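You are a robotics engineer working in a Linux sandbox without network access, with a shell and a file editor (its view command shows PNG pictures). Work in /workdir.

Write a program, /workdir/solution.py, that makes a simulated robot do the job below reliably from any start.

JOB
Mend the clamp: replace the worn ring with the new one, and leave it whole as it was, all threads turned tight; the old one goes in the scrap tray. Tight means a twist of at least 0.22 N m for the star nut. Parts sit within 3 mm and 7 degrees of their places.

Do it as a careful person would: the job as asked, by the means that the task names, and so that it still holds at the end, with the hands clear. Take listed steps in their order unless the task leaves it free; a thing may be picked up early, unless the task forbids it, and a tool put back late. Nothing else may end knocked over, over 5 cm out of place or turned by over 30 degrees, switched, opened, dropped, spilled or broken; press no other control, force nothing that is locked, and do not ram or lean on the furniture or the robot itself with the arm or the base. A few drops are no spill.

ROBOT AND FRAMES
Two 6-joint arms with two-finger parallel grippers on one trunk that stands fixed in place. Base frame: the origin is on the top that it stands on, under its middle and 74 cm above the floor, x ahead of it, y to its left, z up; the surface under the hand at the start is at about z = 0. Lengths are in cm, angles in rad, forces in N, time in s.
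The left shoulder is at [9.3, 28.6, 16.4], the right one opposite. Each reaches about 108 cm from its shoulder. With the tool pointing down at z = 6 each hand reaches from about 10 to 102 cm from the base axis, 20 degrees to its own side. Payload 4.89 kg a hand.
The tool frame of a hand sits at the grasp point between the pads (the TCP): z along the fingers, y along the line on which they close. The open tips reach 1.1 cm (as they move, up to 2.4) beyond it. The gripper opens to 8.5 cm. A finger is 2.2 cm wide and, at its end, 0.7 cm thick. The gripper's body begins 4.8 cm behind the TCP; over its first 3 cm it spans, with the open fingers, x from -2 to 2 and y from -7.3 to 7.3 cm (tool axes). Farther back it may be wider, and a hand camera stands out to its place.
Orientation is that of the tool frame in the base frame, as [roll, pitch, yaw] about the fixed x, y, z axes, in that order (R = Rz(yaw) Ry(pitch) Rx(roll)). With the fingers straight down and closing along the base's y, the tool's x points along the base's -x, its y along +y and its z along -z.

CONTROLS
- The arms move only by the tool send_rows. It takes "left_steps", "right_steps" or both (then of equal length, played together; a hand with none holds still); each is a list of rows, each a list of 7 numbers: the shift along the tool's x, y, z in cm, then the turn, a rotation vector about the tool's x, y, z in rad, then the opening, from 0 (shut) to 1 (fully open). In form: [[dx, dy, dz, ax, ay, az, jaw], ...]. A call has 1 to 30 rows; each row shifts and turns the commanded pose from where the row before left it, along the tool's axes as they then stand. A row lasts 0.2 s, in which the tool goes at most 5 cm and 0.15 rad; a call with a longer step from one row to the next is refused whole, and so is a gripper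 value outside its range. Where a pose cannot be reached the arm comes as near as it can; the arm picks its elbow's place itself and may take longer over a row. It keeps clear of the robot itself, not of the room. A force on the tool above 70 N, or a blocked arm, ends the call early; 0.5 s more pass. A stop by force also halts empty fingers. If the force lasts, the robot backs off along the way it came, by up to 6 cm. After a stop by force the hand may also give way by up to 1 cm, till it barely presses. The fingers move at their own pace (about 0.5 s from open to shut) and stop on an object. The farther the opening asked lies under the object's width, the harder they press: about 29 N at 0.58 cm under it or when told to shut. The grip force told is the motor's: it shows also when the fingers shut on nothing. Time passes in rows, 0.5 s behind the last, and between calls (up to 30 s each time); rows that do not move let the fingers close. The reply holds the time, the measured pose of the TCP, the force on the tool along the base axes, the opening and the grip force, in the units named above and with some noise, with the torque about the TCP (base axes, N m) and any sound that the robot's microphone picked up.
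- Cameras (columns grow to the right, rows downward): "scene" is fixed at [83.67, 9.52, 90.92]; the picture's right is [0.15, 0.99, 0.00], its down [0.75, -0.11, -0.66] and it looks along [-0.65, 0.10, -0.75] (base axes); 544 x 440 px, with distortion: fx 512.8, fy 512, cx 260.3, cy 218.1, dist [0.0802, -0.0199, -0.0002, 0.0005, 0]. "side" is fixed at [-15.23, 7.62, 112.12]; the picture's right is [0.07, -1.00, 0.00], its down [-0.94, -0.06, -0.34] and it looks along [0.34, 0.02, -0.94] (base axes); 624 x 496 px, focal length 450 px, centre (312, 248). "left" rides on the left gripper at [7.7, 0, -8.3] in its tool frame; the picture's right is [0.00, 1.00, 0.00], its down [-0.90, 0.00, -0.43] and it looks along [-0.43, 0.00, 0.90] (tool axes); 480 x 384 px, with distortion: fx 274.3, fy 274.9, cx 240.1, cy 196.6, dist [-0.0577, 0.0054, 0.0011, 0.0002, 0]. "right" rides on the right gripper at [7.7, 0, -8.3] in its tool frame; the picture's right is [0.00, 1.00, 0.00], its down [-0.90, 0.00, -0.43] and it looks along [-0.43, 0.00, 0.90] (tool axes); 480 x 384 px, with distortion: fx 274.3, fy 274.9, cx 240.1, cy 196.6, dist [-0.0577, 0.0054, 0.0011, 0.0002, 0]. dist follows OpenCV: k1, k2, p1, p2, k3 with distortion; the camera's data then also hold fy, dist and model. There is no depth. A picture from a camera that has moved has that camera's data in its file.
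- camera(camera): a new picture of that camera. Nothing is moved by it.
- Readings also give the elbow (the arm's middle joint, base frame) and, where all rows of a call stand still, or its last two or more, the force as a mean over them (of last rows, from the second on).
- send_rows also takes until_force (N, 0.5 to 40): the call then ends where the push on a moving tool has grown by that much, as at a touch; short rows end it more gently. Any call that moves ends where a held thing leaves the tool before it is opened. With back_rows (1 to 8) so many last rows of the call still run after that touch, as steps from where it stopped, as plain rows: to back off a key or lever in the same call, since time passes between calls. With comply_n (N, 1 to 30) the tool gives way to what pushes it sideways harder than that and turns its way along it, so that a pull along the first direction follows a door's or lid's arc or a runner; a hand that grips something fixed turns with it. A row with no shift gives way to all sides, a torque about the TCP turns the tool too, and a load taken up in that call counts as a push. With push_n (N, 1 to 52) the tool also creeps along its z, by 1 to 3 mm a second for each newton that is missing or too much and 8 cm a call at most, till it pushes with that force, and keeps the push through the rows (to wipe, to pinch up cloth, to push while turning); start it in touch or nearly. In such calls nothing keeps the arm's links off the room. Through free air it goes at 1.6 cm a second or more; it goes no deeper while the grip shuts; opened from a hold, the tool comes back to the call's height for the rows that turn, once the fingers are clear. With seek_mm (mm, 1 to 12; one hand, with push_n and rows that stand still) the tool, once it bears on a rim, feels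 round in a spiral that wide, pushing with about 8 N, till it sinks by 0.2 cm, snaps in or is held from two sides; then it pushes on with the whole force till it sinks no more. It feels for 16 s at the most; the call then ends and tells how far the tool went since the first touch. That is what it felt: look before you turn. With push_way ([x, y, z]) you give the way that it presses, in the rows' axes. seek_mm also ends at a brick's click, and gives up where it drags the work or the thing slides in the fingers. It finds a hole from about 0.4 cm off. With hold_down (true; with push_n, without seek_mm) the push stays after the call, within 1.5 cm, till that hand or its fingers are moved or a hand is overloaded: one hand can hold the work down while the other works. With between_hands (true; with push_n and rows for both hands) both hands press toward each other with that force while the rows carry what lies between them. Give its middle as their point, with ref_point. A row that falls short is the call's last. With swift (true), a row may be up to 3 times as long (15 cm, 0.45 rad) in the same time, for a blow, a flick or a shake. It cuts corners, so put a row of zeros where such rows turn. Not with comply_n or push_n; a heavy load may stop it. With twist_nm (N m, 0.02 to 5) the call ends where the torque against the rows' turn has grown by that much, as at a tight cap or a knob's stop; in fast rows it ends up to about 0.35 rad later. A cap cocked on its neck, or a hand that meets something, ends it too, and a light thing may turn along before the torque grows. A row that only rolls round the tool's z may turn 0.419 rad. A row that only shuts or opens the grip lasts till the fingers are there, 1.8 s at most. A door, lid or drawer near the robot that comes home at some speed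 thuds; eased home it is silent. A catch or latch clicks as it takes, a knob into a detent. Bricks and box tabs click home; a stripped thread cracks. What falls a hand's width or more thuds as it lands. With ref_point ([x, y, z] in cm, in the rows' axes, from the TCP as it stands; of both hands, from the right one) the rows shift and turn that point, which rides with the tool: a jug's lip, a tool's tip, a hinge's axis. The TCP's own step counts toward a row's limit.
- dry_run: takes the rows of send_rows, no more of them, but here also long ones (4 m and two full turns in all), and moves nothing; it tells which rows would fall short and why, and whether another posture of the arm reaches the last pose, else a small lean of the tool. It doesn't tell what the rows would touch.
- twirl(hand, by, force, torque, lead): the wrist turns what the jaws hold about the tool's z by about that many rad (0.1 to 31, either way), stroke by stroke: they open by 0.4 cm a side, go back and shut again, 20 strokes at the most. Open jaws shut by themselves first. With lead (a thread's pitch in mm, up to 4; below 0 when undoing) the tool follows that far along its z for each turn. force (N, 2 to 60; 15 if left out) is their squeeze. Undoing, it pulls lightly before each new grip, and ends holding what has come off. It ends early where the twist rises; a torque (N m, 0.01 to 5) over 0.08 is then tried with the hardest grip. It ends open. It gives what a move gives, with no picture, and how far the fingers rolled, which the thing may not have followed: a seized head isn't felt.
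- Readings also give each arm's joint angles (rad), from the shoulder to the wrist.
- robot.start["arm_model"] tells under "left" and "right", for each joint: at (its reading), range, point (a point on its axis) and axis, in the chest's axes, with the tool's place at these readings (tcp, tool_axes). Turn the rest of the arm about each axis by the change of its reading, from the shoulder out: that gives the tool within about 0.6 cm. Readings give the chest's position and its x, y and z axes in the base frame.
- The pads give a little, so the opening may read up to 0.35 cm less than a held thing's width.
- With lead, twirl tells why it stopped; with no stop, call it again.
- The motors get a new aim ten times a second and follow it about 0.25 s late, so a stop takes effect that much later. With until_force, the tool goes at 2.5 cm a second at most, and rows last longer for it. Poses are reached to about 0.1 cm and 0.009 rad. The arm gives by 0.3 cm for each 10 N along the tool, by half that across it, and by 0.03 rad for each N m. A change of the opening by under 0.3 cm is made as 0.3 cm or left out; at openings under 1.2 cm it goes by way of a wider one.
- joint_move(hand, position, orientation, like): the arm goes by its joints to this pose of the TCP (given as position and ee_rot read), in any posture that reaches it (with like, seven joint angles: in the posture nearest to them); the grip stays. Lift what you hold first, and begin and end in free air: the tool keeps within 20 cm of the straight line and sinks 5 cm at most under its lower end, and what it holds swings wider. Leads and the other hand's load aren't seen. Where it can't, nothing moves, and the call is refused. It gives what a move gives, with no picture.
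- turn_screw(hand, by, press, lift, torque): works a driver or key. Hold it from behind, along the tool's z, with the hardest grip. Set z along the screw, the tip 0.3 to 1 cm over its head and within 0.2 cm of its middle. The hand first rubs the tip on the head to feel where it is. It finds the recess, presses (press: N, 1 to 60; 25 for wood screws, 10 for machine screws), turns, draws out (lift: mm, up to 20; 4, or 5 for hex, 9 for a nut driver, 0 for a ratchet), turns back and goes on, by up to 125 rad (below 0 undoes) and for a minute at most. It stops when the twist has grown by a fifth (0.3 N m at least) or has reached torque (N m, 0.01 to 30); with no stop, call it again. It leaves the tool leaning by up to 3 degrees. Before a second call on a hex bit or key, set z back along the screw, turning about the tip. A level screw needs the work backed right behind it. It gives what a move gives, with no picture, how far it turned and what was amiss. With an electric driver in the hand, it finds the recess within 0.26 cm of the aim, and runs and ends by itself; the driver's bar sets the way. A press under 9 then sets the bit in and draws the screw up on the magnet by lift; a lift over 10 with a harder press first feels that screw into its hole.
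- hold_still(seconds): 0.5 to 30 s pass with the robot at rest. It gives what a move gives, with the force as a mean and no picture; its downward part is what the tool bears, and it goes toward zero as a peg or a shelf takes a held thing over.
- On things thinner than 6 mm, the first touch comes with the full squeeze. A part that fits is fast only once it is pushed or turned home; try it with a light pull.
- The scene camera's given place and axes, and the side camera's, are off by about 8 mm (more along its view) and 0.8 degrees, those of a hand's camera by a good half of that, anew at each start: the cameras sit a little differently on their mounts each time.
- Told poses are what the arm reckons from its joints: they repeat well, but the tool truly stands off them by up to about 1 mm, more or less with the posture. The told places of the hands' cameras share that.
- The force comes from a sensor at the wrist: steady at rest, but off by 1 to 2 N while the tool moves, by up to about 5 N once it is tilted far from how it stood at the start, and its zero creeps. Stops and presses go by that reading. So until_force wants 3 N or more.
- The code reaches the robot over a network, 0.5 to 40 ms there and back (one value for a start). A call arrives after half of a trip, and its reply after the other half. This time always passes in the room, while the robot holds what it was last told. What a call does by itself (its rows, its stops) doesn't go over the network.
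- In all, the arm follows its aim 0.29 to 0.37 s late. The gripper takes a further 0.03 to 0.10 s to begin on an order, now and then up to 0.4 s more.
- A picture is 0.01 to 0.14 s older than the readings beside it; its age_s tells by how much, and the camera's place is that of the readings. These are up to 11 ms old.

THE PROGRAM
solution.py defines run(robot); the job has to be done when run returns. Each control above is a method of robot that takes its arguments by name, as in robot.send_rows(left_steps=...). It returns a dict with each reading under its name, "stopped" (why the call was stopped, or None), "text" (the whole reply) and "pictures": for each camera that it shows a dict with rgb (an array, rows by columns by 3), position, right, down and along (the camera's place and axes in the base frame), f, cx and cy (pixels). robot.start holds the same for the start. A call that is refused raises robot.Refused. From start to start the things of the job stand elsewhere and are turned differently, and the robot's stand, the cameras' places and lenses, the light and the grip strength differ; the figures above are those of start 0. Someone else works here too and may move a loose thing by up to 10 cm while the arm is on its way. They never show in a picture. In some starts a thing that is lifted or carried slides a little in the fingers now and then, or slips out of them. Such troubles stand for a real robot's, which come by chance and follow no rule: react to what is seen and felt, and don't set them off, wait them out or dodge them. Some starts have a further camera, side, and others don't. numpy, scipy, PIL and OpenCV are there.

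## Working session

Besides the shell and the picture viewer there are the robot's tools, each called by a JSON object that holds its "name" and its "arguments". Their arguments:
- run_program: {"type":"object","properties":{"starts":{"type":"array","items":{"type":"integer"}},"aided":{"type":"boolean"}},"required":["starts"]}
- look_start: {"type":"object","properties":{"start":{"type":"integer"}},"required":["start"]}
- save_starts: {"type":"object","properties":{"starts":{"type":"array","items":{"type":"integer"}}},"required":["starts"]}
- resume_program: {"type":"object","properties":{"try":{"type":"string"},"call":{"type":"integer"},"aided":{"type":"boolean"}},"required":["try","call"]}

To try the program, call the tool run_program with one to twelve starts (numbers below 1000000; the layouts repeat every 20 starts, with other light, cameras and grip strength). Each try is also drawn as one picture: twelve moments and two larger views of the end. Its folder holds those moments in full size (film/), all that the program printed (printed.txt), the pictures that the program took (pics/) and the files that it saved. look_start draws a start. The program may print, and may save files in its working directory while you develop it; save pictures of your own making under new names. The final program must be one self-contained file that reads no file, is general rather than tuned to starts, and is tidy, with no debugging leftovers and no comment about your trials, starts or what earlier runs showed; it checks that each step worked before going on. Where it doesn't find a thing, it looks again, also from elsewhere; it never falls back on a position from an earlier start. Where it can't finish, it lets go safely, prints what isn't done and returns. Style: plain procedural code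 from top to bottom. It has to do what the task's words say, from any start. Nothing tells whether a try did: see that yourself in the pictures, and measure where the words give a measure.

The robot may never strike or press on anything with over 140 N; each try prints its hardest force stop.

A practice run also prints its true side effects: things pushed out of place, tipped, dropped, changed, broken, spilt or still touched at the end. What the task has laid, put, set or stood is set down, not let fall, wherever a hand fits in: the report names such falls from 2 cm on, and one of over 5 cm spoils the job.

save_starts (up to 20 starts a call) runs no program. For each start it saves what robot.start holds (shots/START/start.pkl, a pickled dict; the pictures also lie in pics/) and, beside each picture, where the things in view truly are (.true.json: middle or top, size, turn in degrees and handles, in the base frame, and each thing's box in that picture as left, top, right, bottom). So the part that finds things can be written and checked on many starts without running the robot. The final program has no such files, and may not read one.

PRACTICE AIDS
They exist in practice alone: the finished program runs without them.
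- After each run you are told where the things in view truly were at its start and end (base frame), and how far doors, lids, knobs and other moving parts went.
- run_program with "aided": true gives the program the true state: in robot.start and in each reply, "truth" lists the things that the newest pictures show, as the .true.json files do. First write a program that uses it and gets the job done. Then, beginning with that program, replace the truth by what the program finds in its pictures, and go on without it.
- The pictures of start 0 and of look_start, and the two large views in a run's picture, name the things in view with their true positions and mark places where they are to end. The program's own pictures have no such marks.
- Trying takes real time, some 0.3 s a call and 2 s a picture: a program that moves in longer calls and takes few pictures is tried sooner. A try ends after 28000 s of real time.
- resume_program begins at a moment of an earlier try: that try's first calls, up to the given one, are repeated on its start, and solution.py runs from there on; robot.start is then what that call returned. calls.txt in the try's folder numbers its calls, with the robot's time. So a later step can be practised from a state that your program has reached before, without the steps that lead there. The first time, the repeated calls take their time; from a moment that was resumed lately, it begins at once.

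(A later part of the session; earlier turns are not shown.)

View /workdir/v/a.png

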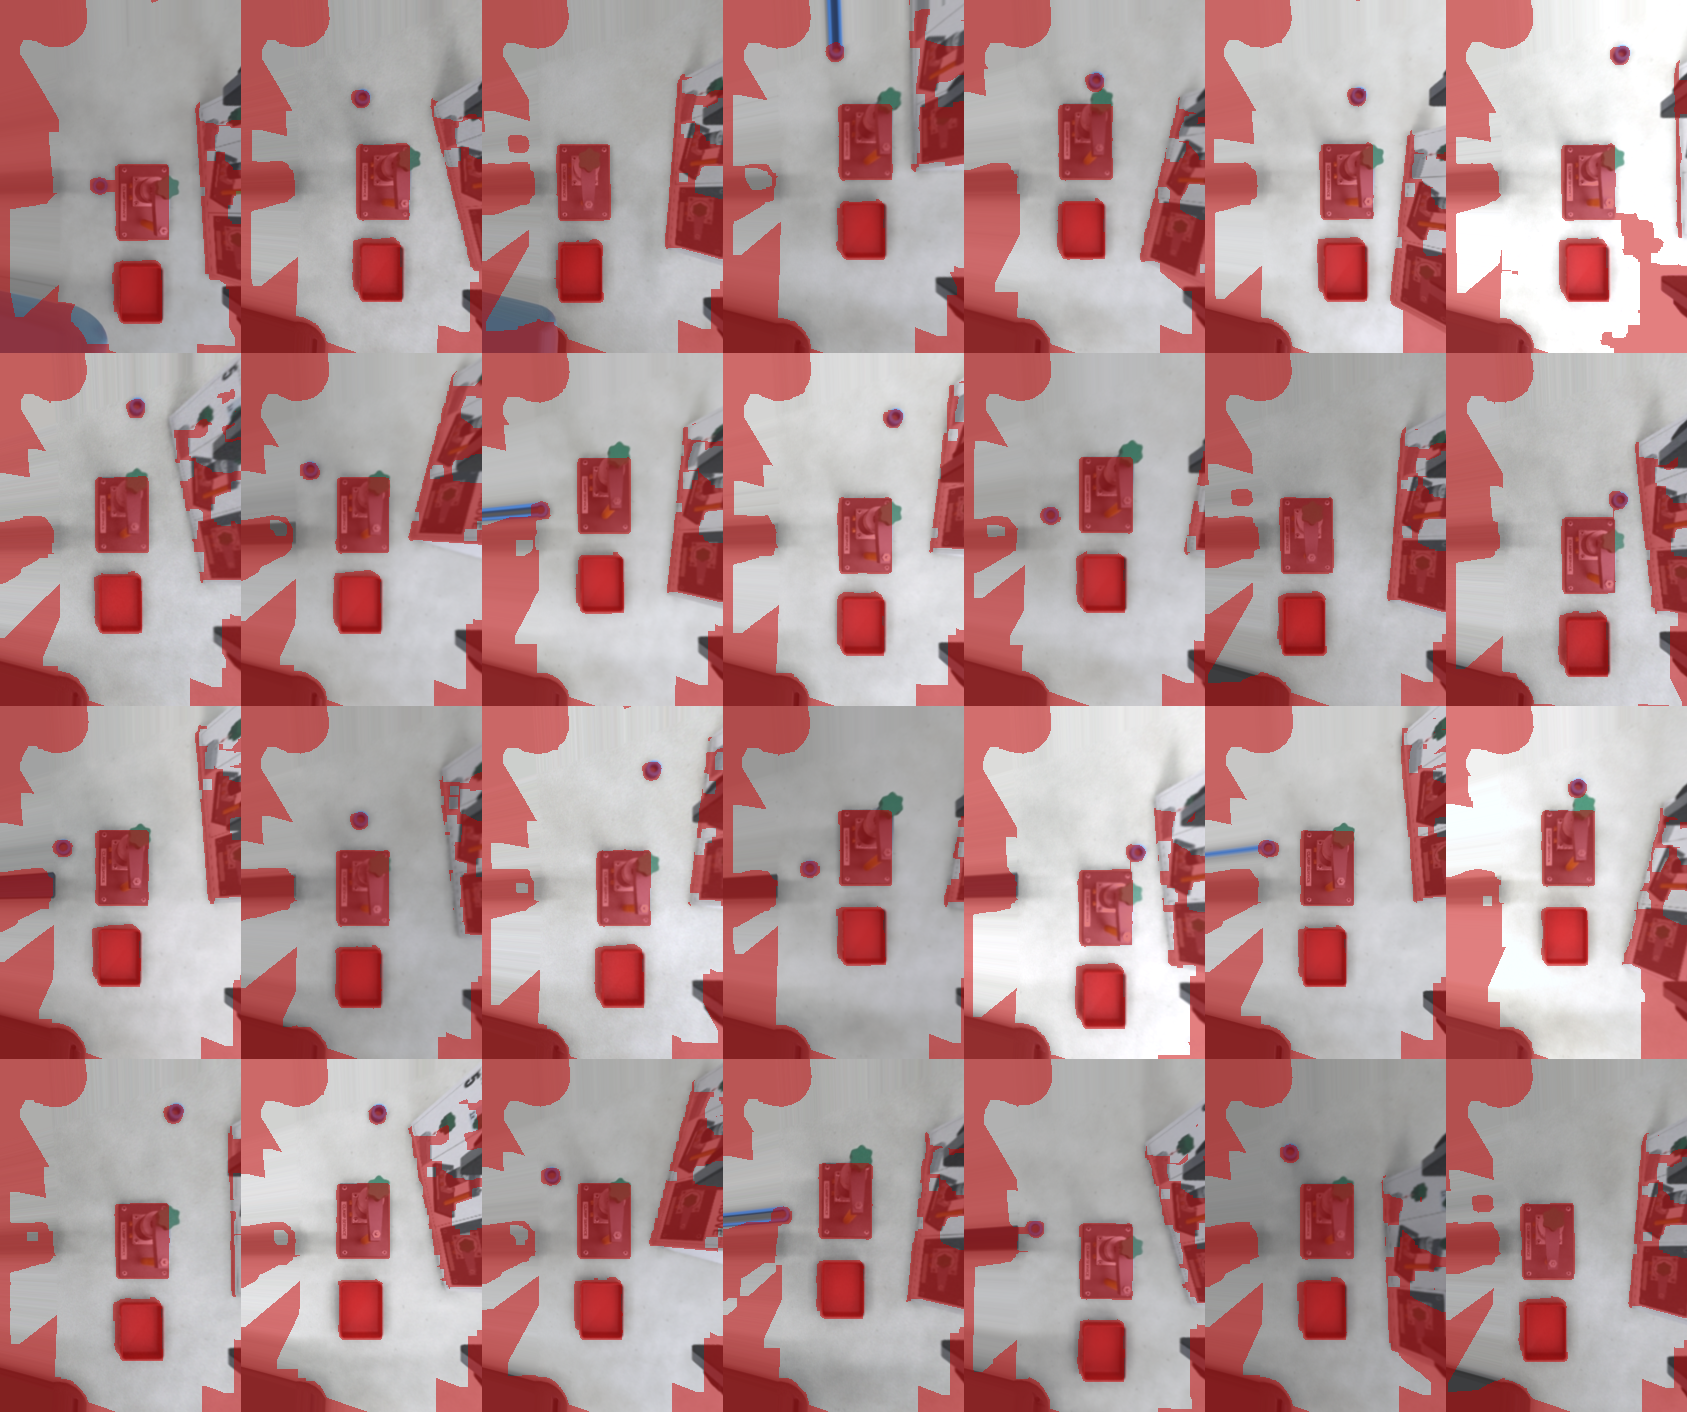

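```bash
cd /workdir && ls && cat src/a_vision.py
```

```text
__pycache__
aided.py
aided2.py
ba.py
dump.py
exp.py
exp_nut.py
he.pkl
he_all.py
kin.py
lib0.py
ls_truth.py
mont.py
pics
runs
shots
slides.py
solution.py
src
start0
t3.py
t4.py
t5.py
tv.py
tv2.py
v
vd.py
import math
from types import SimpleNamespace

import cv2
import numpy as np
from scipy.optimize import least_squares
from scipy.spatial.transform import Rotation


# ---------------------------------------------------------------- the things (cm)
# A thing's frame lies in its top face, on the axis of its hole, with z up.

def circle(radius, lobes=0.0):
    angle = np.linspace(0, 2 * math.pi, 72, endpoint=False)
    return (radius + lobes * np.cos(6 * angle))[:, None] * np.c_[np.cos(angle), np.sin(angle)]


def polygon(half):
    """Close-set points round an outline, given by its corners on the side of +y."""
    corners = np.array(half + [(x, -y) for x, y in reversed(half)], float)
    points = []
    for a, b in zip(corners, np.roll(corners, -1, 0)):
        count = max(2, round(np.linalg.norm(b - a) / 0.2))
        points += [a + (b - a) * (i + 0.5) / count for i in range(count)]
    return np.array(points)


def thing(name, outline, hole, height, colour, turns, **more):
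    return SimpleNamespace(name=name, outline=outline, hole=hole, height=height,
                           colour=colour, turns=np.radians(turns), **more)


NUT = thing('star nut', circle(1.765, 0.185), None, 2.4, 'green', range(0, 60, 6), wall=1.4)
ARM = thing('clamp arm', polygon([(8.65, 0.91), (3.2, 1.31), (-0.95, 1.31), (-1.5, 0.76)]),
            polygon([(0.72, 0.72), (-0.72, 0.72)]), 1.8, 'grey', range(0, 360, 3), wall=1.8)
GUARD = thing('chip guard', circle(2.6), circle(1.13), 1.9, 'grey', [0], wall=1.9)
WORN = thing('worn ring', circle(1.77), circle(1.055), 1.4, 'brown', [0], wall=1.32)
NEW = thing('new ring', circle(1.77), circle(1.055), 1.4, 'blue', [0], wall=1.32)
TRAY = thing('scrap tray', polygon([(6.5, 4.3), (5.8, 5), (-5.8, 5), (-6.5, 4.3)]), None,
             3.0, 'red', range(0, 180, 3), wall=3.0)
PLATE = thing('clamp', polygon([(11.3, 5.8), (-6.3, 5.8)]), None, 1.2, 'grey', range(0, 360, 2), wall=1.2)
SCREWS = np.array([(x, y, 1.48) for x in (-5.32, 10.3) for y in (-4.8, 4.8)]
                  + [(x, y, 3.37) for x in (-2.83, 2.83) for y in (-2.42, 2.42)])

BENCH_MIDDLE, BENCH_HALF = (22, 2), (30, 44)

S = SimpleNamespace(eye=np.zeros(6), tint=None)


# ---------------------------------------------------------------- seeing

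def turn(yaw):
    return Rotation.from_euler('z', yaw).as_matrix()


def camera_pose(picture):
    axes = np.array([picture['right'], picture['down'], picture['along']], float).T
    return np.array(picture['position'], float), Rotation.from_matrix(axes).as_matrix()


def make_view(picture, tcp, width):
    """A picture with its place; its colours are logarithms, balanced so that the bench is grey."""
    axes = camera_pose(picture)[1]
    tool = axes @ S.mount_axes.T
    image = np.log(cv2.GaussianBlur(picture['rgb'].astype(np.float32), (0, 0), 0.7) + 12)
    if S.tint is None:
        S.tint = np.median((image - image.mean(-1, keepdims=True))[:len(image) // 2], axis=(0, 1))
    return SimpleNamespace(picture=picture, image=image - S.tint, origin=tcp + tool @ S.mount_place,
                           axes=axes, tool=tool, tcp=tcp, width=width)


def project(view, points, eye=None):
    """Pixels of points of the base frame; eye is the error of the camera's mount."""
    eye = S.eye if eye is None else eye
    local = ((points - view.origin) @ view.axes - eye[:3]) @ Rotation.from_rotvec(eye[3:]).as_matrix()
    depth = np.maximum(local[..., 2], 0.1)
    x, y = np.clip(local[..., 0] / depth, -2, 2), np.clip(local[..., 1] / depth, -2, 2)
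    lens = view.picture
    k1, k2, p1, p2, k3 = lens.get('dist', np.zeros(5))
    r = x * x + y * y
    gain = 1 + r * (k1 + r * (k2 + r * k3))
    return np.stack([lens['cx'] + lens['f'] * (x * gain + 2 * p1 * x * y + p2 * (r + 2 * x * x)),
                     lens['cy'] + lens.get('fy', lens['f']) * (y * gain + p1 * (r + 2 * y * y) + 2 * p2 * x * y)], -1)


def in_sight(view, points, pixels):
    """Which points lie in the picture and not behind the fingers."""
    rows, columns = view.image.shape[:2]
    seen = ((pixels > 3) & (pixels < [columns - 4, rows - 4])).all(-1)
    lens = S.mount_place + S.mount_axes @ S.eye[:3]
    ray = (points - view.tcp) @ view.tool - lens
    for side in (-1.2, 0, 1.2):
        share = (side - lens[0]) / np.minimum(ray[..., 0], -1e-3)
        seen &= ~((share < 1) & (lens[2] + share * ray[..., 2] < 2.5)
                  & (np.abs(lens[1] + share * ray[..., 1]) > view.width / 2 - 0.1))
    return seen


def sample(view, pixels):
    pixels = pixels.astype(np.float32)
    return cv2.remap(view.image, pixels[..., 0], pixels[..., 1], cv2.INTER_LINEAR, borderMode=cv2.BORDER_REPLICATE)


def level_grid(centre, half, z, cell):
    x, y = (c + np.arange(-round(h / cell), round(h / cell) + 1) * cell for c, h in zip(centre, np.broadcast_to(half, 2)))
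    return np.stack([*np.meshgrid(x, y), np.full((len(y), len(x)), float(z))], -1)


def from_above(view, grid):
    pixels = project(view, grid)
    return sample(view, pixels), in_sight(view, grid, pixels)


def coloured(image, colour):
    r, g, b = np.moveaxis(image, -1, 0)
    masks = {'green': (g - r > 0.15) & (g - b > -0.05),
             'blue': (b - r > 0.4) & (b - g > 0.2),
             'red': (r - g > 0.42) & (g - b < 0.15),
             'brown': (r - g > 0.06) & (r - g < 0.42) & (r - b > 0.07) & (g - b < 0.3)}
    return masks[colour] if colour in masks else ~np.any(list(masks.values()), 0)


def edge_field(image):
    """The edges' direction as a doubled angle; its length nears 1 for a clear edge."""
    gx, gy = (cv2.Sobel(image, cv2.CV_32F, *order) / 8 for order in ((1, 0), (0, 1)))
    xx, yy, xy = (gx * gx).mean(-1), (gy * gy).mean(-1), (gx * gy).mean(-1)
    return np.stack([xx - yy, 2 * xy]) / (xx + yy + 0.03 ** 2)


def normals(loop):
    along = np.roll(loop, -1, 0) - np.roll(loop, 1, 0)
    return np.c_[along[:, 1], -along[:, 0]] / np.linalg.norm(along, axis=1)[:, None]


def search(part, views, centre, half, z=None, cell=0.15, turns=None):
    """Best match of a part's level top face at height z: (score, [x, y, z, 0, 0, yaw])."""
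    z = part.height if z is None else z
    loops = [part.outline] + ([] if part.hole is None else [part.hole])
    pad = math.ceil(np.linalg.norm(part.outline, axis=1).max() / cell) + 1
    grid = level_grid(centre[:2], np.add(half, pad * cell), z, cell)
    fields, count = 0, 0
    for view in views:
        image, seen = from_above(view, grid)
        fields = fields + np.r_[edge_field(image), coloured(image, part.colour)[None]] * seen
        count = count + seen
    fields = (fields / np.maximum(count, 1)).astype(np.float32)
    best = (-1.0, None)
    for yaw in part.turns if turns is None else turns:
        kernels = np.zeros((3, 2 * pad + 1, 2 * pad + 1), np.float32)
        for fill, loop in zip((1, 0), loops):
            cells = np.rint(loop @ turn(yaw)[:2, :2].T / cell).astype(np.int32) + pad
            angle = 2 * (yaw + np.arctan2(*normals(loop).T[::-1]))
            weight = (0.65 if fill else 0.35) if len(loops) > 1 else 1
            np.add.at(kernels[0], (cells[:, 1], cells[:, 0]), weight * np.cos(angle) / len(loop))
            np.add.at(kernels[1], (cells[:, 1], cells[:, 0]), weight * np.sin(angle) / len(loop))
            cv2.fillPoly(kernels[2], [cells], fill)
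        kernels[2] /= kernels[2].sum()
        along, across, tint = (cv2.matchTemplate(f, k, cv2.TM_CCORR) for f, k in zip(fields, kernels))
        score = (along + across) * np.minimum(tint / 0.7, 1)
        row, column = np.unravel_index(score.argmax(), score.shape)
        if score[row, column] > best[0]:
            best = (float(score[row, column]), np.r_[grid[row + pad, column + pad], 0, 0, yaw])
    return best


def placed(pose, points):
    return points @ Rotation.from_euler('xyz', pose[3:]).as_matrix().T + pose[:3]


def refine(part, views, pose, slack, reach=(5, 3, 2)):
    """Fit a part's edges to the pictures. slack is how far each figure of the pose may be off.

    Gives the share of the edges that were found and the pose."""
    loops = [part.outline] + ([] if part.hole is None else [part.hole])
    top = np.c_[np.vstack(loops), np.zeros(sum(map(len, loops)))]
    outward = np.c_[np.vstack([normals(loop) for loop in loops]), np.zeros(len(top))]
    first, slack = pose, np.maximum(slack, 1e-4)
    for far in reach:
        matches, total = [], 0
        offsets = np.arange(-far - 0.5, far + 0.6, 0.5)
        for view in views:
            lens = (view.origin - pose[:3]) @ Rotation.from_euler('xyz', pose[3:]).as_matrix()
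            facing = ((lens - top) * outward).sum(1) > 0.25 * np.linalg.norm(lens)
            facing[len(part.outline):] = False
            points = np.r_[top, top[facing] - [0, 0, part.wall]]
            along = np.cross([0, 0, 1], np.r_[outward, outward[facing]])
            pixels = project(view, placed(pose, points))
            way = project(view, placed(pose, points + 0.05 * along)) - pixels
            way = way[:, ::-1] * [1, -1] / (np.linalg.norm(way, axis=1)[:, None] + 1e-9)
            profile = np.exp(sample(view, pixels[:, None] + offsets[:, None] * way[:, None]))
            slope = np.linalg.norm(profile[:, 2:] - profile[:, :-2], axis=-1) / profile.mean((1, 2))[:, None]
            peak = (np.sqrt(slope) * np.exp(-0.5 * (offsets[1:-1] / far / 1.5) ** 2))[:, 1:-1].argmax(1) + 1
            before, at, after = (slope[np.arange(len(peak)), peak + i] for i in (-1, 0, 1))
            shift = offsets[peak + 1] + np.clip(0.25 * (after - before) / np.maximum(2 * at - before - after, 1e-6), -0.5, 0.5)
            seen = in_sight(view, placed(pose, points), pixels)
            good = seen & (at > 0.035) & (at >= 0.98 * np.maximum(before, after))
            matches.append((view, points[good], (pixels + shift[:, None] * way)[good], way[good]))
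            total += max(seen.sum(), 0.6 * len(seen))

        def misses(guess):
            return np.concatenate([((project(view, placed(guess, points)) - pixels) * way).sum(1)
                                   for view, points, pixels, way in matches])

        def cost(change):
            miss = misses(first + change * slack)
            return np.r_[np.sign(miss) * np.sqrt(np.log1p((2 * miss / far ** 0.5) ** 2)), 2 * change]

        pose = first + least_squares(cost, (pose - first) / slack, diff_step=1e-3, xtol=1e-3, max_nfev=15).x * slack
    return (np.abs(misses(pose)) < 1).sum() / total, pose


def find_screws(view, points, eye, reach):
    """The dark sockets of the screws near where they are expected: (index, pixel) of each."""
    cell, pad = 0.04, 16
    radius = np.linalg.norm(level_grid((0, 0), pad * cell, 0, cell), axis=-1)
    head = (np.exp(-((radius - 0.42) / 0.13) ** 2) - 0.7 * np.exp(-(radius / 0.2) ** 2)).astype(np.float32)
    found = []
    for index, point in enumerate(points):
        pixels = project(view, level_grid(point[:2], reach + pad * cell, point[2], cell), eye)
        score = cv2.matchTemplate(np.exp(sample(view, pixels)).mean(-1), head, cv2.TM_CCOEFF_NORMED)
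        row, column = np.unravel_index(score.argmax(), score.shape)
        if score[row, column] > 0.55:
            found.append((index, pixels[row + pad, column + pad]))
    return found


def calibrate(views, pose):
    """The camera mount's error and the clamp's pose, from its screws seen from several sides."""
    def screws(x):
        return placed(np.r_[x[6:8], 0, 0, 0, x[8]], SCREWS)

    def misses(x):
        return np.array([project(view, screws(x)[index], x[:6]) - pixel for view, index, pixel in sightings])

    x = np.r_[S.eye, pose[:2], pose[5]]
    sightings = []
    for view in views:
        score, seen = search(PLATE, [view], pose, 3, turns=pose[5] + np.radians(range(-4, 5)))
        if score > 0.35:
            pixels = project(view, placed(seen * [1, 1, 0, 1, 1, 1], SCREWS[:4]))
            sightings += [(view, index, pixel) for index, pixel in enumerate(pixels)]
    for reach, scale in ((0.7, 3.0), (0.4, 1.0), (0, 0.5)):
        if len(sightings) < 10:
            return None
        x = least_squares(lambda x: np.r_[misses(x).ravel(), x[:3] / 1.5, x[3:6] / 0.02], x,
                          loss='cauchy', f_scale=scale).x
        if reach:
            sightings = [(view, *found) for view in views for found in find_screws(view, screws(x), x[:6], reach)]
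    if (np.linalg.norm(misses(x), axis=1) < 1).sum() < 12:
        return None
    return x[:6], np.r_[x[6:8], PLATE.height, 0, 0, x[8]]


def find_clamp(views):
    """The clamp's plate, searched under each green patch at the height of the star nut."""
    grid = level_grid(BENCH_MIDDLE, BENCH_HALF, NUT.seat, 0.3)
    green, count = 0, 0
    for view in views:
        image, seen = from_above(view, grid)
        green, count = green + (coloured(image, 'green') & seen), count + seen
    green = cv2.blur((green / np.maximum(count, 1.5)).astype(np.float32), (11, 11))
    best = (0.4, None)
    for _ in range(4):
        row, column = np.unravel_index(green.argmax(), green.shape)
        if green[row, column] > 0.25:
            best = max(best, search(PLATE, views, grid[row, column], 1.8, cell=0.3), key=lambda found: found[0])
            cv2.circle(green, (int(column), int(row)), 10, 0, -1)
    return best[1]


def bare_bench(views, grid):
    """Which cells of the grid some picture shows as plain bench top."""
    bare = np.zeros(grid.shape[:2], bool)
    for view in views:
        image, seen = from_above(view, grid)
        light = image.mean(-1)
        plain = cv2.morphologyEx(light, cv2.MORPH_GRADIENT, np.ones((3, 3))) < 0.13
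        plain &= seen & (np.ptp(image, axis=-1) < 0.075) & (light > np.median(view.image[:200]) - 0.6)
        bare |= cv2.morphologyEx(plain.astype(np.uint8), cv2.MORPH_OPEN, np.ones((9, 9))) > 0
    return bare
```

```bash
cd /workdir && cat aided2.py && cat tv.py && cat t5.py && cat dump.py mont.py kin.py
```

```text
import math, time, pickle
import numpy as np, cv2
from scipy.spatial.transform import Rotation as Rot
np.set_printoptions(precision=2, suppress=True, linewidth=160)
import builtins
FH=open('log.txt','w')
def print(*a): builtins.print(*a,file=FH,flush=True)
def say(*a): builtins.print(*a); print(*a)
class S: pass
G=S(); h='left'; BASE=np.array([6,42.]); LOG=[]
def down(yaw,tilt=0.0):
    return Rot.from_euler('z',yaw).as_matrix()@np.diag([-1.,1,-1])@Rot.from_euler('y',tilt).as_matrix()
def pose():
    return np.array(G.last[h+'_position'],float), Rot.from_euler('xyz',G.last[h+'_ee_rot']).as_matrix()
def sync():
    p,R=pose(); G.p=p; G.R=R
    hd=-G.last['left_joint angles'][0]
    y=math.atan2(-R[0,1],R[1,1]); G.yaw=hd+(y-hd+math.pi)%(2*math.pi)-math.pi; G.tilt=math.asin(R[2,0])
def truth(name):
    for t in G.last.get('truth',[]):
        if t['name']==name: G.seen[name]=t
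    return G.seen.get(name)
def log(tag):
    r=G.last; ex=r['text'].split('chest axes')[1].split('\n',1); s=''
    if G.held and truth(G.held):
        t=truth(G.held); p,R=pose(); s=f"IN {G.held} {R.T@(np.array(t['centre'])-p)} yaw {(t['yaw']-math.degrees(G.yaw))%360:.0f} tilt {t['tilt']}"
    if G.held and truth(G.held):
        v=np.r_[R.T@(np.array(t['centre'])-p),(t['yaw']-math.degrees(G.yaw))%360,t['tilt']]
        if G.prev is not None and G.prev[0]==G.held:
            d=v-G.prev[1]; d[3]=(d[3]+180)%360-180
            if np.abs(d[:3]).max()>0.3 or abs(d[3])>12 or abs(d[4])>3: say('SLIDE',G.held,r['clock'],tag,'z',p[2],d)
        G.prev=(G.held,v)
    else: G.prev=None
    print(tag,'t',r['clock'],r[h+'_position'],'F',r[h+'_force'],'w',r[h+'_width'],'g',r[h+'_grip_force'],s,'|',ex[1].replace('\n',' / ')[:90] if len(ex)>1 else '')
class Lost(Exception): pass
def go(p,yaw=None,tilt=None,jaw=None,step=3.0,**kw):
    yaw=G.yaw if yaw is None else yaw; tilt=G.tilt if tilt is None else tilt
    if jaw is not None: G.jaw=jaw/8.5
    p=np.array(p,float); n=max(1,math.ceil(max(np.linalg.norm(p-G.p)/step,(abs(yaw-G.yaw)+abs(tilt-G.tilt))/0.13)))
    rows=[];R=G.R
    for i in range(1,n+1):
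        R1=down(G.yaw+(yaw-G.yaw)*i/n,G.tilt+(tilt-G.tilt)*i/n)
        rows.append([float(v) for v in (*(R.T@(p-G.p)/n),*Rot.from_matrix(R.T@R1).as_rotvec(),G.jaw)]); R=R1
    G.p,G.R,G.yaw,G.tilt=p,R,yaw,tilt
    for i in range(0,n,30):
        G.last=G.r.send_rows(left_steps=rows[i:i+30],**kw)
        if G.last['stopped']: break
    log('go')
    if G.last['stopped'] or np.linalg.norm(pose()[0]-p)>0.6:
        if not G.last['stopped']: say('SHORT',p,pose()[0]) if np.linalg.norm(pose()[0]-p)>1 else 0
        sync()
    elif abs(G.last[h+'_force'][2])<5: G.p=G.p+0.4*(pose()[0]-G.p)
    if G.held and (G.last[h+'_width']<1 or 'left the tool' in (G.last['stopped'] or '')): raise Lost()
def grip(w): go(G.p,jaw=w)
def snap(name):
    if name.startswith(('low_','shut_')): return
    r=G.r.camera(camera=h); pic=r['pictures'][h]; G.n+=1
    for t in r['truth']: G.seen[t['name']]=t
    LOG.append(dict(name=name,pic=pic,truth=r['truth'],read={k:v for k,v in G.last.items() if k not in('pictures','arm_model','truth')}))
def seek(n,mm):
    G.last=G.r.send_rows(left_steps=[[0,0,0,0,0,0,G.jaw]],push_n=n,seek_mm=mm); sync(); log('seek')
def twirl(**kw):
    G.last=G.r.twirl(hand=h,**kw); sync(); G.jaw=G.last[h+'_width']/8.5 if G.last[h+'_grip_force']<3 else 0; log('twirl')
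Y=-math.pi/2
def at(xy,z): return np.array([xy[0],xy[1],z])
def put(name,xy,z,w,yaw):
    go(at(G.p,max(G.p[2],17.5))); snap('held_'+name); go(at(xy,17.5),yaw); go(at(xy,z+1.2)); snap('low_'+name); go(at(xy,z-1),step=0.3,until_force=4); G.held=None; grip(w)
    go(at(xy,7.5)); snap('put_'+name); go(at(xy,18))
SP={'star nut':(2.9,6),'clamp arm':(2.6,5),'chip guard':(2.4,7.3),'new ring':(2.75,6),'worn ring':(2.75,6)}
def pick(name):
    z,w=SP[name]
    for k in range(3):
        t=truth(name); c=np.array(t['centre']); tilt=0; print('PICK',t)
        yaw=Y if c[0]>15 else -0.6
        if name=='clamp arm':
            yaw=math.radians(t['yaw']); c=c-1.1*np.array([math.cos(yaw),math.sin(yaw),0])
        r=np.linalg.norm(c[:2]-BASE)
        if r<27: yaw=math.atan2(c[1]-42,c[0]-6)+0.5; tilt=0.3 if r>20 else 0.6
        ax=down(yaw,tilt)[:,2]; p=at(c,z-1.7)-1.7*ax+[0,0,0.5*tilt]
        go(at(G.p,max(G.p[2],18))); go(at(p-15*ax,18),yaw,tilt,jaw=w); snap('far_'+name); go(p-5*ax); snap('near_'+name); go(p,step=1,until_force=5); snap('open_'+name)
        if np.linalg.norm(np.array(truth(name)['centre'])-t['centre'])>0.5: say('MOVED',name,t['centre'],truth(name)); snap('moved'); go(p-10*ax); continue
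        grip(0); G.held=name; snap('shut_'+name)
        if tilt:
            go(G.p+[0,0,15]); q=G.spots[3]; go(at(q,17),0); go(at(q,p[2]+1)); go(at(q,p[2]-1),step=0.3,until_force=4); G.held=None; grip(w); go(at(q,18)); continue
        go(at(G.p,17.5)); return
def job():
    c=np.array(truth('star nut')['centre'])[:2]; tray=np.array(truth('swing scrap')['top'])[:2]; ring=np.array(truth('new ring')['centre'])[:2]
    L=min([t for t in G.last['truth'] if t['name']=='leaflet'],key=lambda t:t['centre'][0]); a=math.radians(L['yaw']+90); ln=np.array([math.cos(a),math.sin(a)])
    spots=[]
    for k in range(4):
        best=None
        for x in np.arange(8,42,1.):
            for y in np.arange(-30,35,1.):
                p=np.array([x,y]); d=np.abs(p-c-[0,-3])-[5.5,8.5]; dt=np.abs(p-tray)-[5,6.5]
                cl=min([np.linalg.norm(np.maximum(np.abs(p-[0,8*(k==0)]-c-[0,-3])-[5.5,8.5],0))-5,np.linalg.norm(np.maximum(np.abs(p-[0,8*(k==0)]-tray)-[5,6.5],0))-4,np.linalg.norm(p-[0,8*(k==0)]-ring)-7]+([np.linalg.norm(p-spots[0]+[0,6])-9] if k else [])+[np.linalg.norm(np.maximum(d,0))-5,np.linalg.norm(np.maximum(dt,0))-5,np.linalg.norm(p-ring)-9,(L['centre'][:2]-p)@ln-9.7-7,np.linalg.norm(p-BASE)-28,np.linalg.norm(p-[6,-42])-28,np.linalg.norm(p-[2,0])-13]+[np.linalg.norm(p-s)-10 for s in spots])
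                sc=min(cl,1)*10-np.linalg.norm(p-c)
                if best is None or sc>best[0]: best=(sc,p)
        spots.append(best[1])
    G.spots=spots; print('spots',spots)
    go(at(G.p,38)); go([30,8,36],0,jaw=8.5)
    r=G.last; d=Rot.from_euler('xyz',r['right_ee_rot']).as_matrix().T@(np.array([54,-14,52])-r['right_position']); G.last=G.r.send_rows(right_steps=[[*map(float,d/15),0,0,0,1]]*15); print('RIGHT',G.last['right_position'],G.last['right_joint angles'])
    snap('survey0'); go([22,-4,36],0); snap('survey1'); go([24,16,36],0.5); snap('survey2')
    for i,(z,yw) in enumerate([(26,0),(19,0),(19,1.3),(19,Y),(19,-2.9)]):
        go(at(c,z),yw); snap(f'cal{i}')
    go(at(c,19),Y,jaw=5.6); go(at(c,15.0),step=1,until_force=5)
    for i in range(4):
        twirl(by=-21,force=20,lead=-1.25)
        if G.last['stopped']: break
        go(at(c,G.p[2]),tilt=0)
    G.held='star nut'; go(at(G.p,18.5),step=1)
    try: put('star nut',spots[1],2.9,6,Y)
    except Lost: lost()
    if truth('star nut')['centre'][2]>10:
        go(at(c,19),Y,0,jaw=5.6); go(at(c,15.8),step=1,until_force=5); grip(0); G.held='star nut'; go(at(G.p,18.5),step=1); put('star nut',spots[1],2.9,6,Y)
    for k in range(3):
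      if truth('clamp arm')['centre'][2]<10: break
      go(at(c-[0,2.5],18),Y,0,jaw=5); snap('bare_arm'); go(at(G.p,12.9),step=1,until_force=5); grip(0); G.held='clamp arm'; snap('ref_arm')
      try: go(at(G.p,17.5),step=0.5); put('clamp arm',spots[0],2.6,5,Y)
      except Lost: lost()
    for k in range(3):
      if truth('chip guard')['centre'][2]<7: break
      go(at(c,18),Y,jaw=7.3); snap('bare_guard'); go(at(c,9.4),step=1,until_force=5); grip(0); G.held='chip guard'; snap('ref_guard')
      try:
          for i in range(6):
              go(G.p+[0,0,0.2],step=0.1)
              if 'heard' in G.last: break
          go(at(c,17.5),step=1); put('chip guard',spots[2],2.4,7.3,Y)
      except Lost: lost()
    for k in range(3):
      if k and truth('worn ring')['centre'][2]<7: break
      go(at(c,18),Y,jaw=6); snap('bare_worn'); go(at(c,9.8),step=1,until_force=5); grip(0); G.held='worn ring'; snap('ref_worn')
      try:
          go(at(c,17.5),step=1); t2=np.array(truth('swing scrap')['top'])[:2]
          if np.linalg.norm(t2-tray)>0.5: say('TRAY MOVED',tray,t2)
          tray=t2+[1,2]; print(G.r.dry_run(left_steps=[[*map(float,G.R.T@(at(tray,17.5)-G.p)),0,0,0,0],[0,0,15,0,0,0,0]])['text']); put('worn ring',tray,3.2,5,Y)
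      except Lost: lost()
    for name,off,z,w in (('new ring',0,9.75,6),('chip guard',0,9.5,7.3),('clamp arm',2.5,13.0,5),('star nut',0,15.8,6)):
        for k in range(2):
            try:
                pick(name); go(at(c-[0,off],18),Y); snap('over_'+name)
                p,R=pose(); t=np.array(truth(name)['centre'])+[0,3.6 if off else 0,0]
                go(at(c+p[:2]-t[:2],16.8)); go(at(G.p,z-0.5),step=0.3,until_force=4)
                for j in range(3):
                    if G.p[2]>z+0.25 or (j==0 and name=='star nut'): seek(8,4)
                snap('in_'+name)
                if name=='star nut': break
                G.held=None; grip(w); go(at(G.p,17.5),step=1); snap('done_'+name); break
            except Lost: lost()
        if name=='chip guard':
            go(at(c,13),jaw=2.8); go(at(c,10),step=0.3,until_force=4); go(G.p-[0,0,0.9],step=0.15); go(at(c,12),jaw=4); go(at(c,18))
    G.held=None; twirl(by=3,force=20,lead=1.25,torque=0.3); go(at(G.p,19)); snap('end')
def lost():
    name=G.held; G.held=None; G.last=G.r.hold_still(seconds=2); log('LOST'); say('LOST',G.last['clock'],G.p,truth(name)); snap('lost_'+name); grip(7); go(at(G.p,22)); snap('lost2_'+name)
def run(robot):
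    G.r=robot; G.last=robot.start; G.jaw=1; G.seen={}; G.held=None; G.n=0; G.prev=None; sync()
    for n in ('star nut','swing scrap','new ring'): truth(n)
    try: job()
    except Exception as e: say('CRASH',repr(e))
    finally: pickle.dump(LOG,open('log.pkl','wb'))
from vd import *
import importlib.util,sys,time
exec(open('src/a_vision.py').read())
st=pickle.load(open('shots/0/start.pkl','rb'))
def mount(st):
    o,A=camera_pose(st['pictures']['left']); R=Rotation.from_euler('xyz',st['left_ee_rot']).as_matrix()
    S.mount_place=R.T@(o-st['left_position']); S.mount_axes=R.T@A
mount(st)
H=pickle.load(open('he.pkl','rb'))
def begin(d):
    L=load(d); S.eye=H[d][:6]; S.tint=None; V(L[1]); return L
P={'star nut':NUT,'clamp arm':ARM,'chip guard':GUARD,'new ring':NEW,'worn ring':WORN}
def truepose(t):
    p=P[t['name']]; y=math.radians(t['yaw']); c=np.array(t['centre'],float)
    if p is ARM: return np.r_[c+[-3.56*math.cos(y),-3.56*math.sin(y),0.3],0,0,y]
    return np.r_[c+[0,0,p.height/2],0,0,y]
def V(e): return make_view(e['pic'],np.array(e['read']['left_position']),e['read']['left_width'])
if __name__=='__main__':
    print(S.mount_place,S.mount_axes)
    R={}
    for d in H:
        L=begin(d)
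        for e in L:
            k,_,n=e['name'].partition('_')
            if k in('far','near','open','put') and tr(e,n) and n!='worn ring':
                t=tr(e,n); T=truepose(t); v=V(e); p=P[n]
                if T[2]>3: continue
                t0=time.time(); s,x=search(p,[v],T,10 if k=='far' else 3); t1=time.time()
                q,y=refine(p,[v],x,[.5,.5,0,0,0,.1]); t2=time.time(); q2,y2=refine(p,[v],x,[.5,.5,2,0,0,.1])
                per={ARM.name:360,NUT.name:60}.get(n,1e-9); da=(math.degrees(y[5]-T[5])+per/2)%per-per/2
                R.setdefault((n,k),[]).append([s,np.linalg.norm(x[:2]-T[:2]),q,*(turn(-math.atan2(v.tool[1,0],v.tool[0,0]))@(y[:3]-T[:3]))[:2],da,y2[2]-p.height,t1-t0,t2-t1])
                if np.linalg.norm(y[:2]-T[:2])>0.3: print('BAD',d,e['name'],s,x,q,T)
    for k,v in sorted(R.items()):
        v=np.array(v); print(k,len(v),'score min %.2f'%v[:,0].min(),'q min %.2f'%v[:,2].min(),'mean',v.mean(0),'sd',v[:,3:7].std(0))
from tv import *
BENCH_MIDDLE=(22,2); BENCH_HALF=(30,44); NUT.seat=14.6
ims=[]
for d in sorted(glob.glob('runs/01[456]_*')):
    L=load(d); S.eye=np.zeros(6); S.tint=None; V(L[1]); vs=[V(e) for e in L[:8]]; c=np.array(tr(L[4],'star nut')['centre'])
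    t0=time.time(); p=find_clamp(vs[:3]); t1=time.time(); S.eye,pose=calibrate(vs[3:],p); t2=time.time()
    tray=search(TRAY,vs,BENCH_MIDDLE,BENCH_HALF,cell=0.3); t3=time.time(); ring=search(NEW,vs,BENCH_MIDDLE,BENCH_HALF,cell=0.2); t4=time.time()
    fg=search(GUARD,vs[:3],BENCH_MIDDLE,BENCH_HALF,cell=0.2); fn=search(NUT,vs[:3],BENCH_MIDDLE,BENCH_HALF,cell=0.2); fw=search(WORN,vs[:3],BENCH_MIDDLE,BENCH_HALF,cell=0.2); fa=search(ARM,vs[:3],BENCH_MIDDLE,BENCH_HALF,cell=0.3)
    print(d[5:],p[:2]-c[:2],'%.0f'%math.degrees(p[5]),'tray %.2f'%tray[0],tray[1][:2]-c[:2]-[-1,-24],'%.0f'%math.degrees(tray[1][5]),'ring %.2f'%ring[0],ring[1][:2],'false',np.array([fg[0],fn[0],fw[0],fa[0]]),np.diff([t0,t1,t2,t3,t4,time.time()]).round(1))
    g=level_grid(BENCH_MIDDLE,BENCH_HALF,0,0.25); b=bare_bench(vs,g); im=np.exp(from_above(vs[1],g)[0]).clip(0,255); im[~b]=im[~b]*.5+[100,0,0]; ims.append(im.astype(np.uint8)[::-1])
cv2.imwrite('v/a.png',np.vstack([np.hstack(ims[i:i+7]) for i in range(0,28,7)])[:,:,::-1])
import sys,pickle,cv2,os
for d in sys.argv[1:]:
    L=pickle.load(open(d+'/log.pkl','rb')); os.makedirs(d+'/im',exist_ok=True)
    for i,e in enumerate(L):
        cv2.imwrite(f"{d}/im/{i:02d}_{e['name'].replace(' ','')}.png",e['pic']['rgb'][:,:,::-1])
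    print(d,len(L))
import sys,cv2,numpy as np
out=sys.argv[1]; cols=int(sys.argv[2]); sc=float(sys.argv[3]); fs=sys.argv[4:]
ims=[]
for f in fs:
    im=cv2.imread(f); im=cv2.resize(im,(int(480*sc),int(384*sc)),interpolation=cv2.INTER_CUBIC)
    cv2.putText(im,'/'.join(f.split('/')[-3:])[-40:],(4,14),0,0.45,(0,255,255),1); ims.append(im)
while len(ims)%cols: ims.append(np.zeros_like(ims[0]))
cv2.imwrite(out,np.vstack([np.hstack(ims[i:i+cols]) for i in range(0,len(ims),cols)]))
import pickle,numpy as np
from scipy.spatial.transform import Rotation as Rot
from scipy.optimize import least_squares
np.set_printoptions(precision=2,suppress=True,linewidth=200)
st=pickle.load(open('shots/0/start.pkl','rb')); M=st['arm_model']; chest=np.array(st['chest position'])
def fk(h,q,pts=False):
    m=M[h]; R=np.eye(3); t=np.zeros(3); P=[]
    for a,p,ax,qq in zip(m['at'],m['point'],m['axis'],q):
        p=np.array(p); P.append(R@p+t+chest)
        r=Rot.from_rotvec(np.array(ax)*(qq-a)).as_matrix()
        t=R@(p-r@p)+t; R=R@r
    if pts: return P
    return R@np.array(m['tcp'])+t+chest, R@np.array(m['tool_axes']).T
def down(yaw): return Rot.from_euler('z',yaw).as_matrix()@np.diag([-1.,1,-1])
def ik(h,p,R,q0=None):
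    q0=np.array(q0 if q0 is not None else M[h]['at'])
    def f(q):
        a,b=fk(h,q); return np.r_[a-p,30*Rot.from_matrix(b.T@R).as_rotvec(),q[2]]
    s=least_squares(f,q0); return s.x,s.cost
if __name__=='__main__':
    for h,p in [('left',[22.5,26,4.83]),('left',[22.5,26,1.5]),('left',[22.5,8,14]),('left',[22.5,13,8]),('left',[3.7,14,2.4]),('left',[1.3,10,2.4]),('left',[13.3,22.4,2.4]),('left',[13.2,20.2,2.4]),('left',[16.5,-21,3]),('right',[16.5,-21,3]),('right',[26.5,-26,3]),('right',[13.3,22.4,2.4]),('right',[20.1,32.8,2.4])]:
        q,c=ik(h,np.array(p),down(0)); print(h,p,q,round(c,3),[tuple(np.round(x).astype(int).tolist()) for x in fk(h,q,True)[1:]])
```

```bash
cd /workdir && cat vd.py tv2.py && ls runs | tr '\n' ' ' && cat runs/016_start0/log.txt | cut -c1-220 | head -120; nproc; free -g
```

```text
import pickle,glob,math,numpy as np,cv2
from scipy.spatial.transform import Rotation as Rot
np.set_printoptions(precision=2,suppress=True,linewidth=200)
def load(d): return pickle.load(open(d+'/log.pkl','rb'))
def tool(e): return np.array(e['read']['left_position'],float),Rot.from_euler('xyz',e['read']['left_ee_rot']).as_matrix()
def tr(e,name):
    for t in e['truth']:
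        if t['name']==name: return t
def cam(pic,he=np.zeros(6)):
    A=np.array([pic['right'],pic['down'],pic['along']],float).T; A=Rot.from_matrix(A).as_matrix()
    return np.array(pic['position'],float)+A@he[:3],A@Rot.from_rotvec(he[3:]).as_matrix()
def proj(pic,P,he=np.zeros(6)):
    o,A=cam(pic,he); q=(np.asarray(P,float)-o)@A; x=q[...,0]/q[...,2]; y=q[...,1]/q[...,2]
    k1,k2,p1,p2,k3=pic.get('dist',[0]*5); r=x*x+y*y; s=1+r*(k1+r*(k2+r*k3))
    return np.stack([pic['cx']+pic['f']*(x*s+2*p1*x*y+p2*(r+2*x*x)),pic['cy']+pic.get('fy',pic['f'])*(y*s+p1*(r+2*y*y)+2*p2*x*y)],-1)
def rect(pic,c,z,half,res,he=np.zeros(6)):
    a=np.arange(-half,half+1e-6,res); X,Y=np.meshgrid(a+c[0],-a+c[1]); uv=proj(pic,np.stack([X,Y,np.full_like(X,z)],-1),he).astype(np.float32)
    return cv2.remap(pic['rgb'],uv[...,0],uv[...,1],cv2.INTER_CUBIC)
def grid(im,half,res,step=1):
    im=im.copy()
    for v in np.arange(-int(half),int(half)+.01,step):
        k=int(round((v+half)/res))
        for w in np.arange(-int(half),int(half)+.01,step):
            cv2.circle(im,(k,int(round((w+half)/res))),1,(255,0,0) if v*w else (255,255,0),-1)
    return im
from tv import *
for s in range(6):
    mount(pickle.load(open(f'shots/{s}/start.pkl','rb'))); print(S.mount_place,end='')
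print(); R={}
for d in H:
    mount(st); L=begin(d)
    for e in L:
        k,_,n=e['name'].partition('_')
        if k in('held','over') and tr(e,n) and e['read']['left_width']>1:
            t=tr(e,n); T=truepose(t); v=V(e); p=P[n]
            exp={NUT.name:.6,ARM.name:.8,GUARD.name:.5}.get(n,1.38)
            c0=v.tcp+v.tool@[-2.5*(p is ARM)*-1*1,0,exp]; yaw=math.atan2(-v.tool[1,0],-v.tool[0,0])
            s,x=search(p,[v],c0,1.0,z=c0[2],cell=0.08,turns=np.radians([-2,0,2])+yaw if p is ARM else None)
            x0=np.r_[c0,0,0,x[5]]
            q,y=refine(p,[v],x,[.3,.3,.5,.06,.06,.05])
            err=v.tool.T@(y[:3]-T[:3]); loc=v.tool.T@(y[:3]-v.tcp)
            R.setdefault(n,[]).append([s,q,*err,loc[1],*np.degrees(y[3:5])])
            if t['tilt']>2 or np.abs(err).max()>0.35: print(d,e['name'],s,q,'err',err,'loc',loc,np.degrees(y[3:5]),t['tilt'])
for k,v in sorted(R.items()):
    v=np.array(v); print(k,len(v),'score min %.2f'%v[:,0].min(),'q min %.2f'%v[:,1].min(),'mean',v.mean(0),'sd',v[:,2:].std(0))
002_start0 003_start0 004_start0 005_start0 006_start0 007_start0 008_start0 009_start0 010_start0 011_start0 012_start0 013_start0 014_start1 014_start4 014_start5 014_start6 015_start10 015_start11 015_start12 015_start13 015_start14 015_start15 015_start2 015_start3 015_start5 015_start7 015_start8 015_start9 016_start22 016_start23 016_start27 016_start28 016_start30 016_start32 016_start33 016_start34 016_start35 016_start37 016_start38 016_start5 2
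               total        used        free      shared  buff/cache   available
Mem:               3           0           3           0           0           3
Swap:              0           0           0cat: runs/016_start0/log.txt: No such file or directory
```

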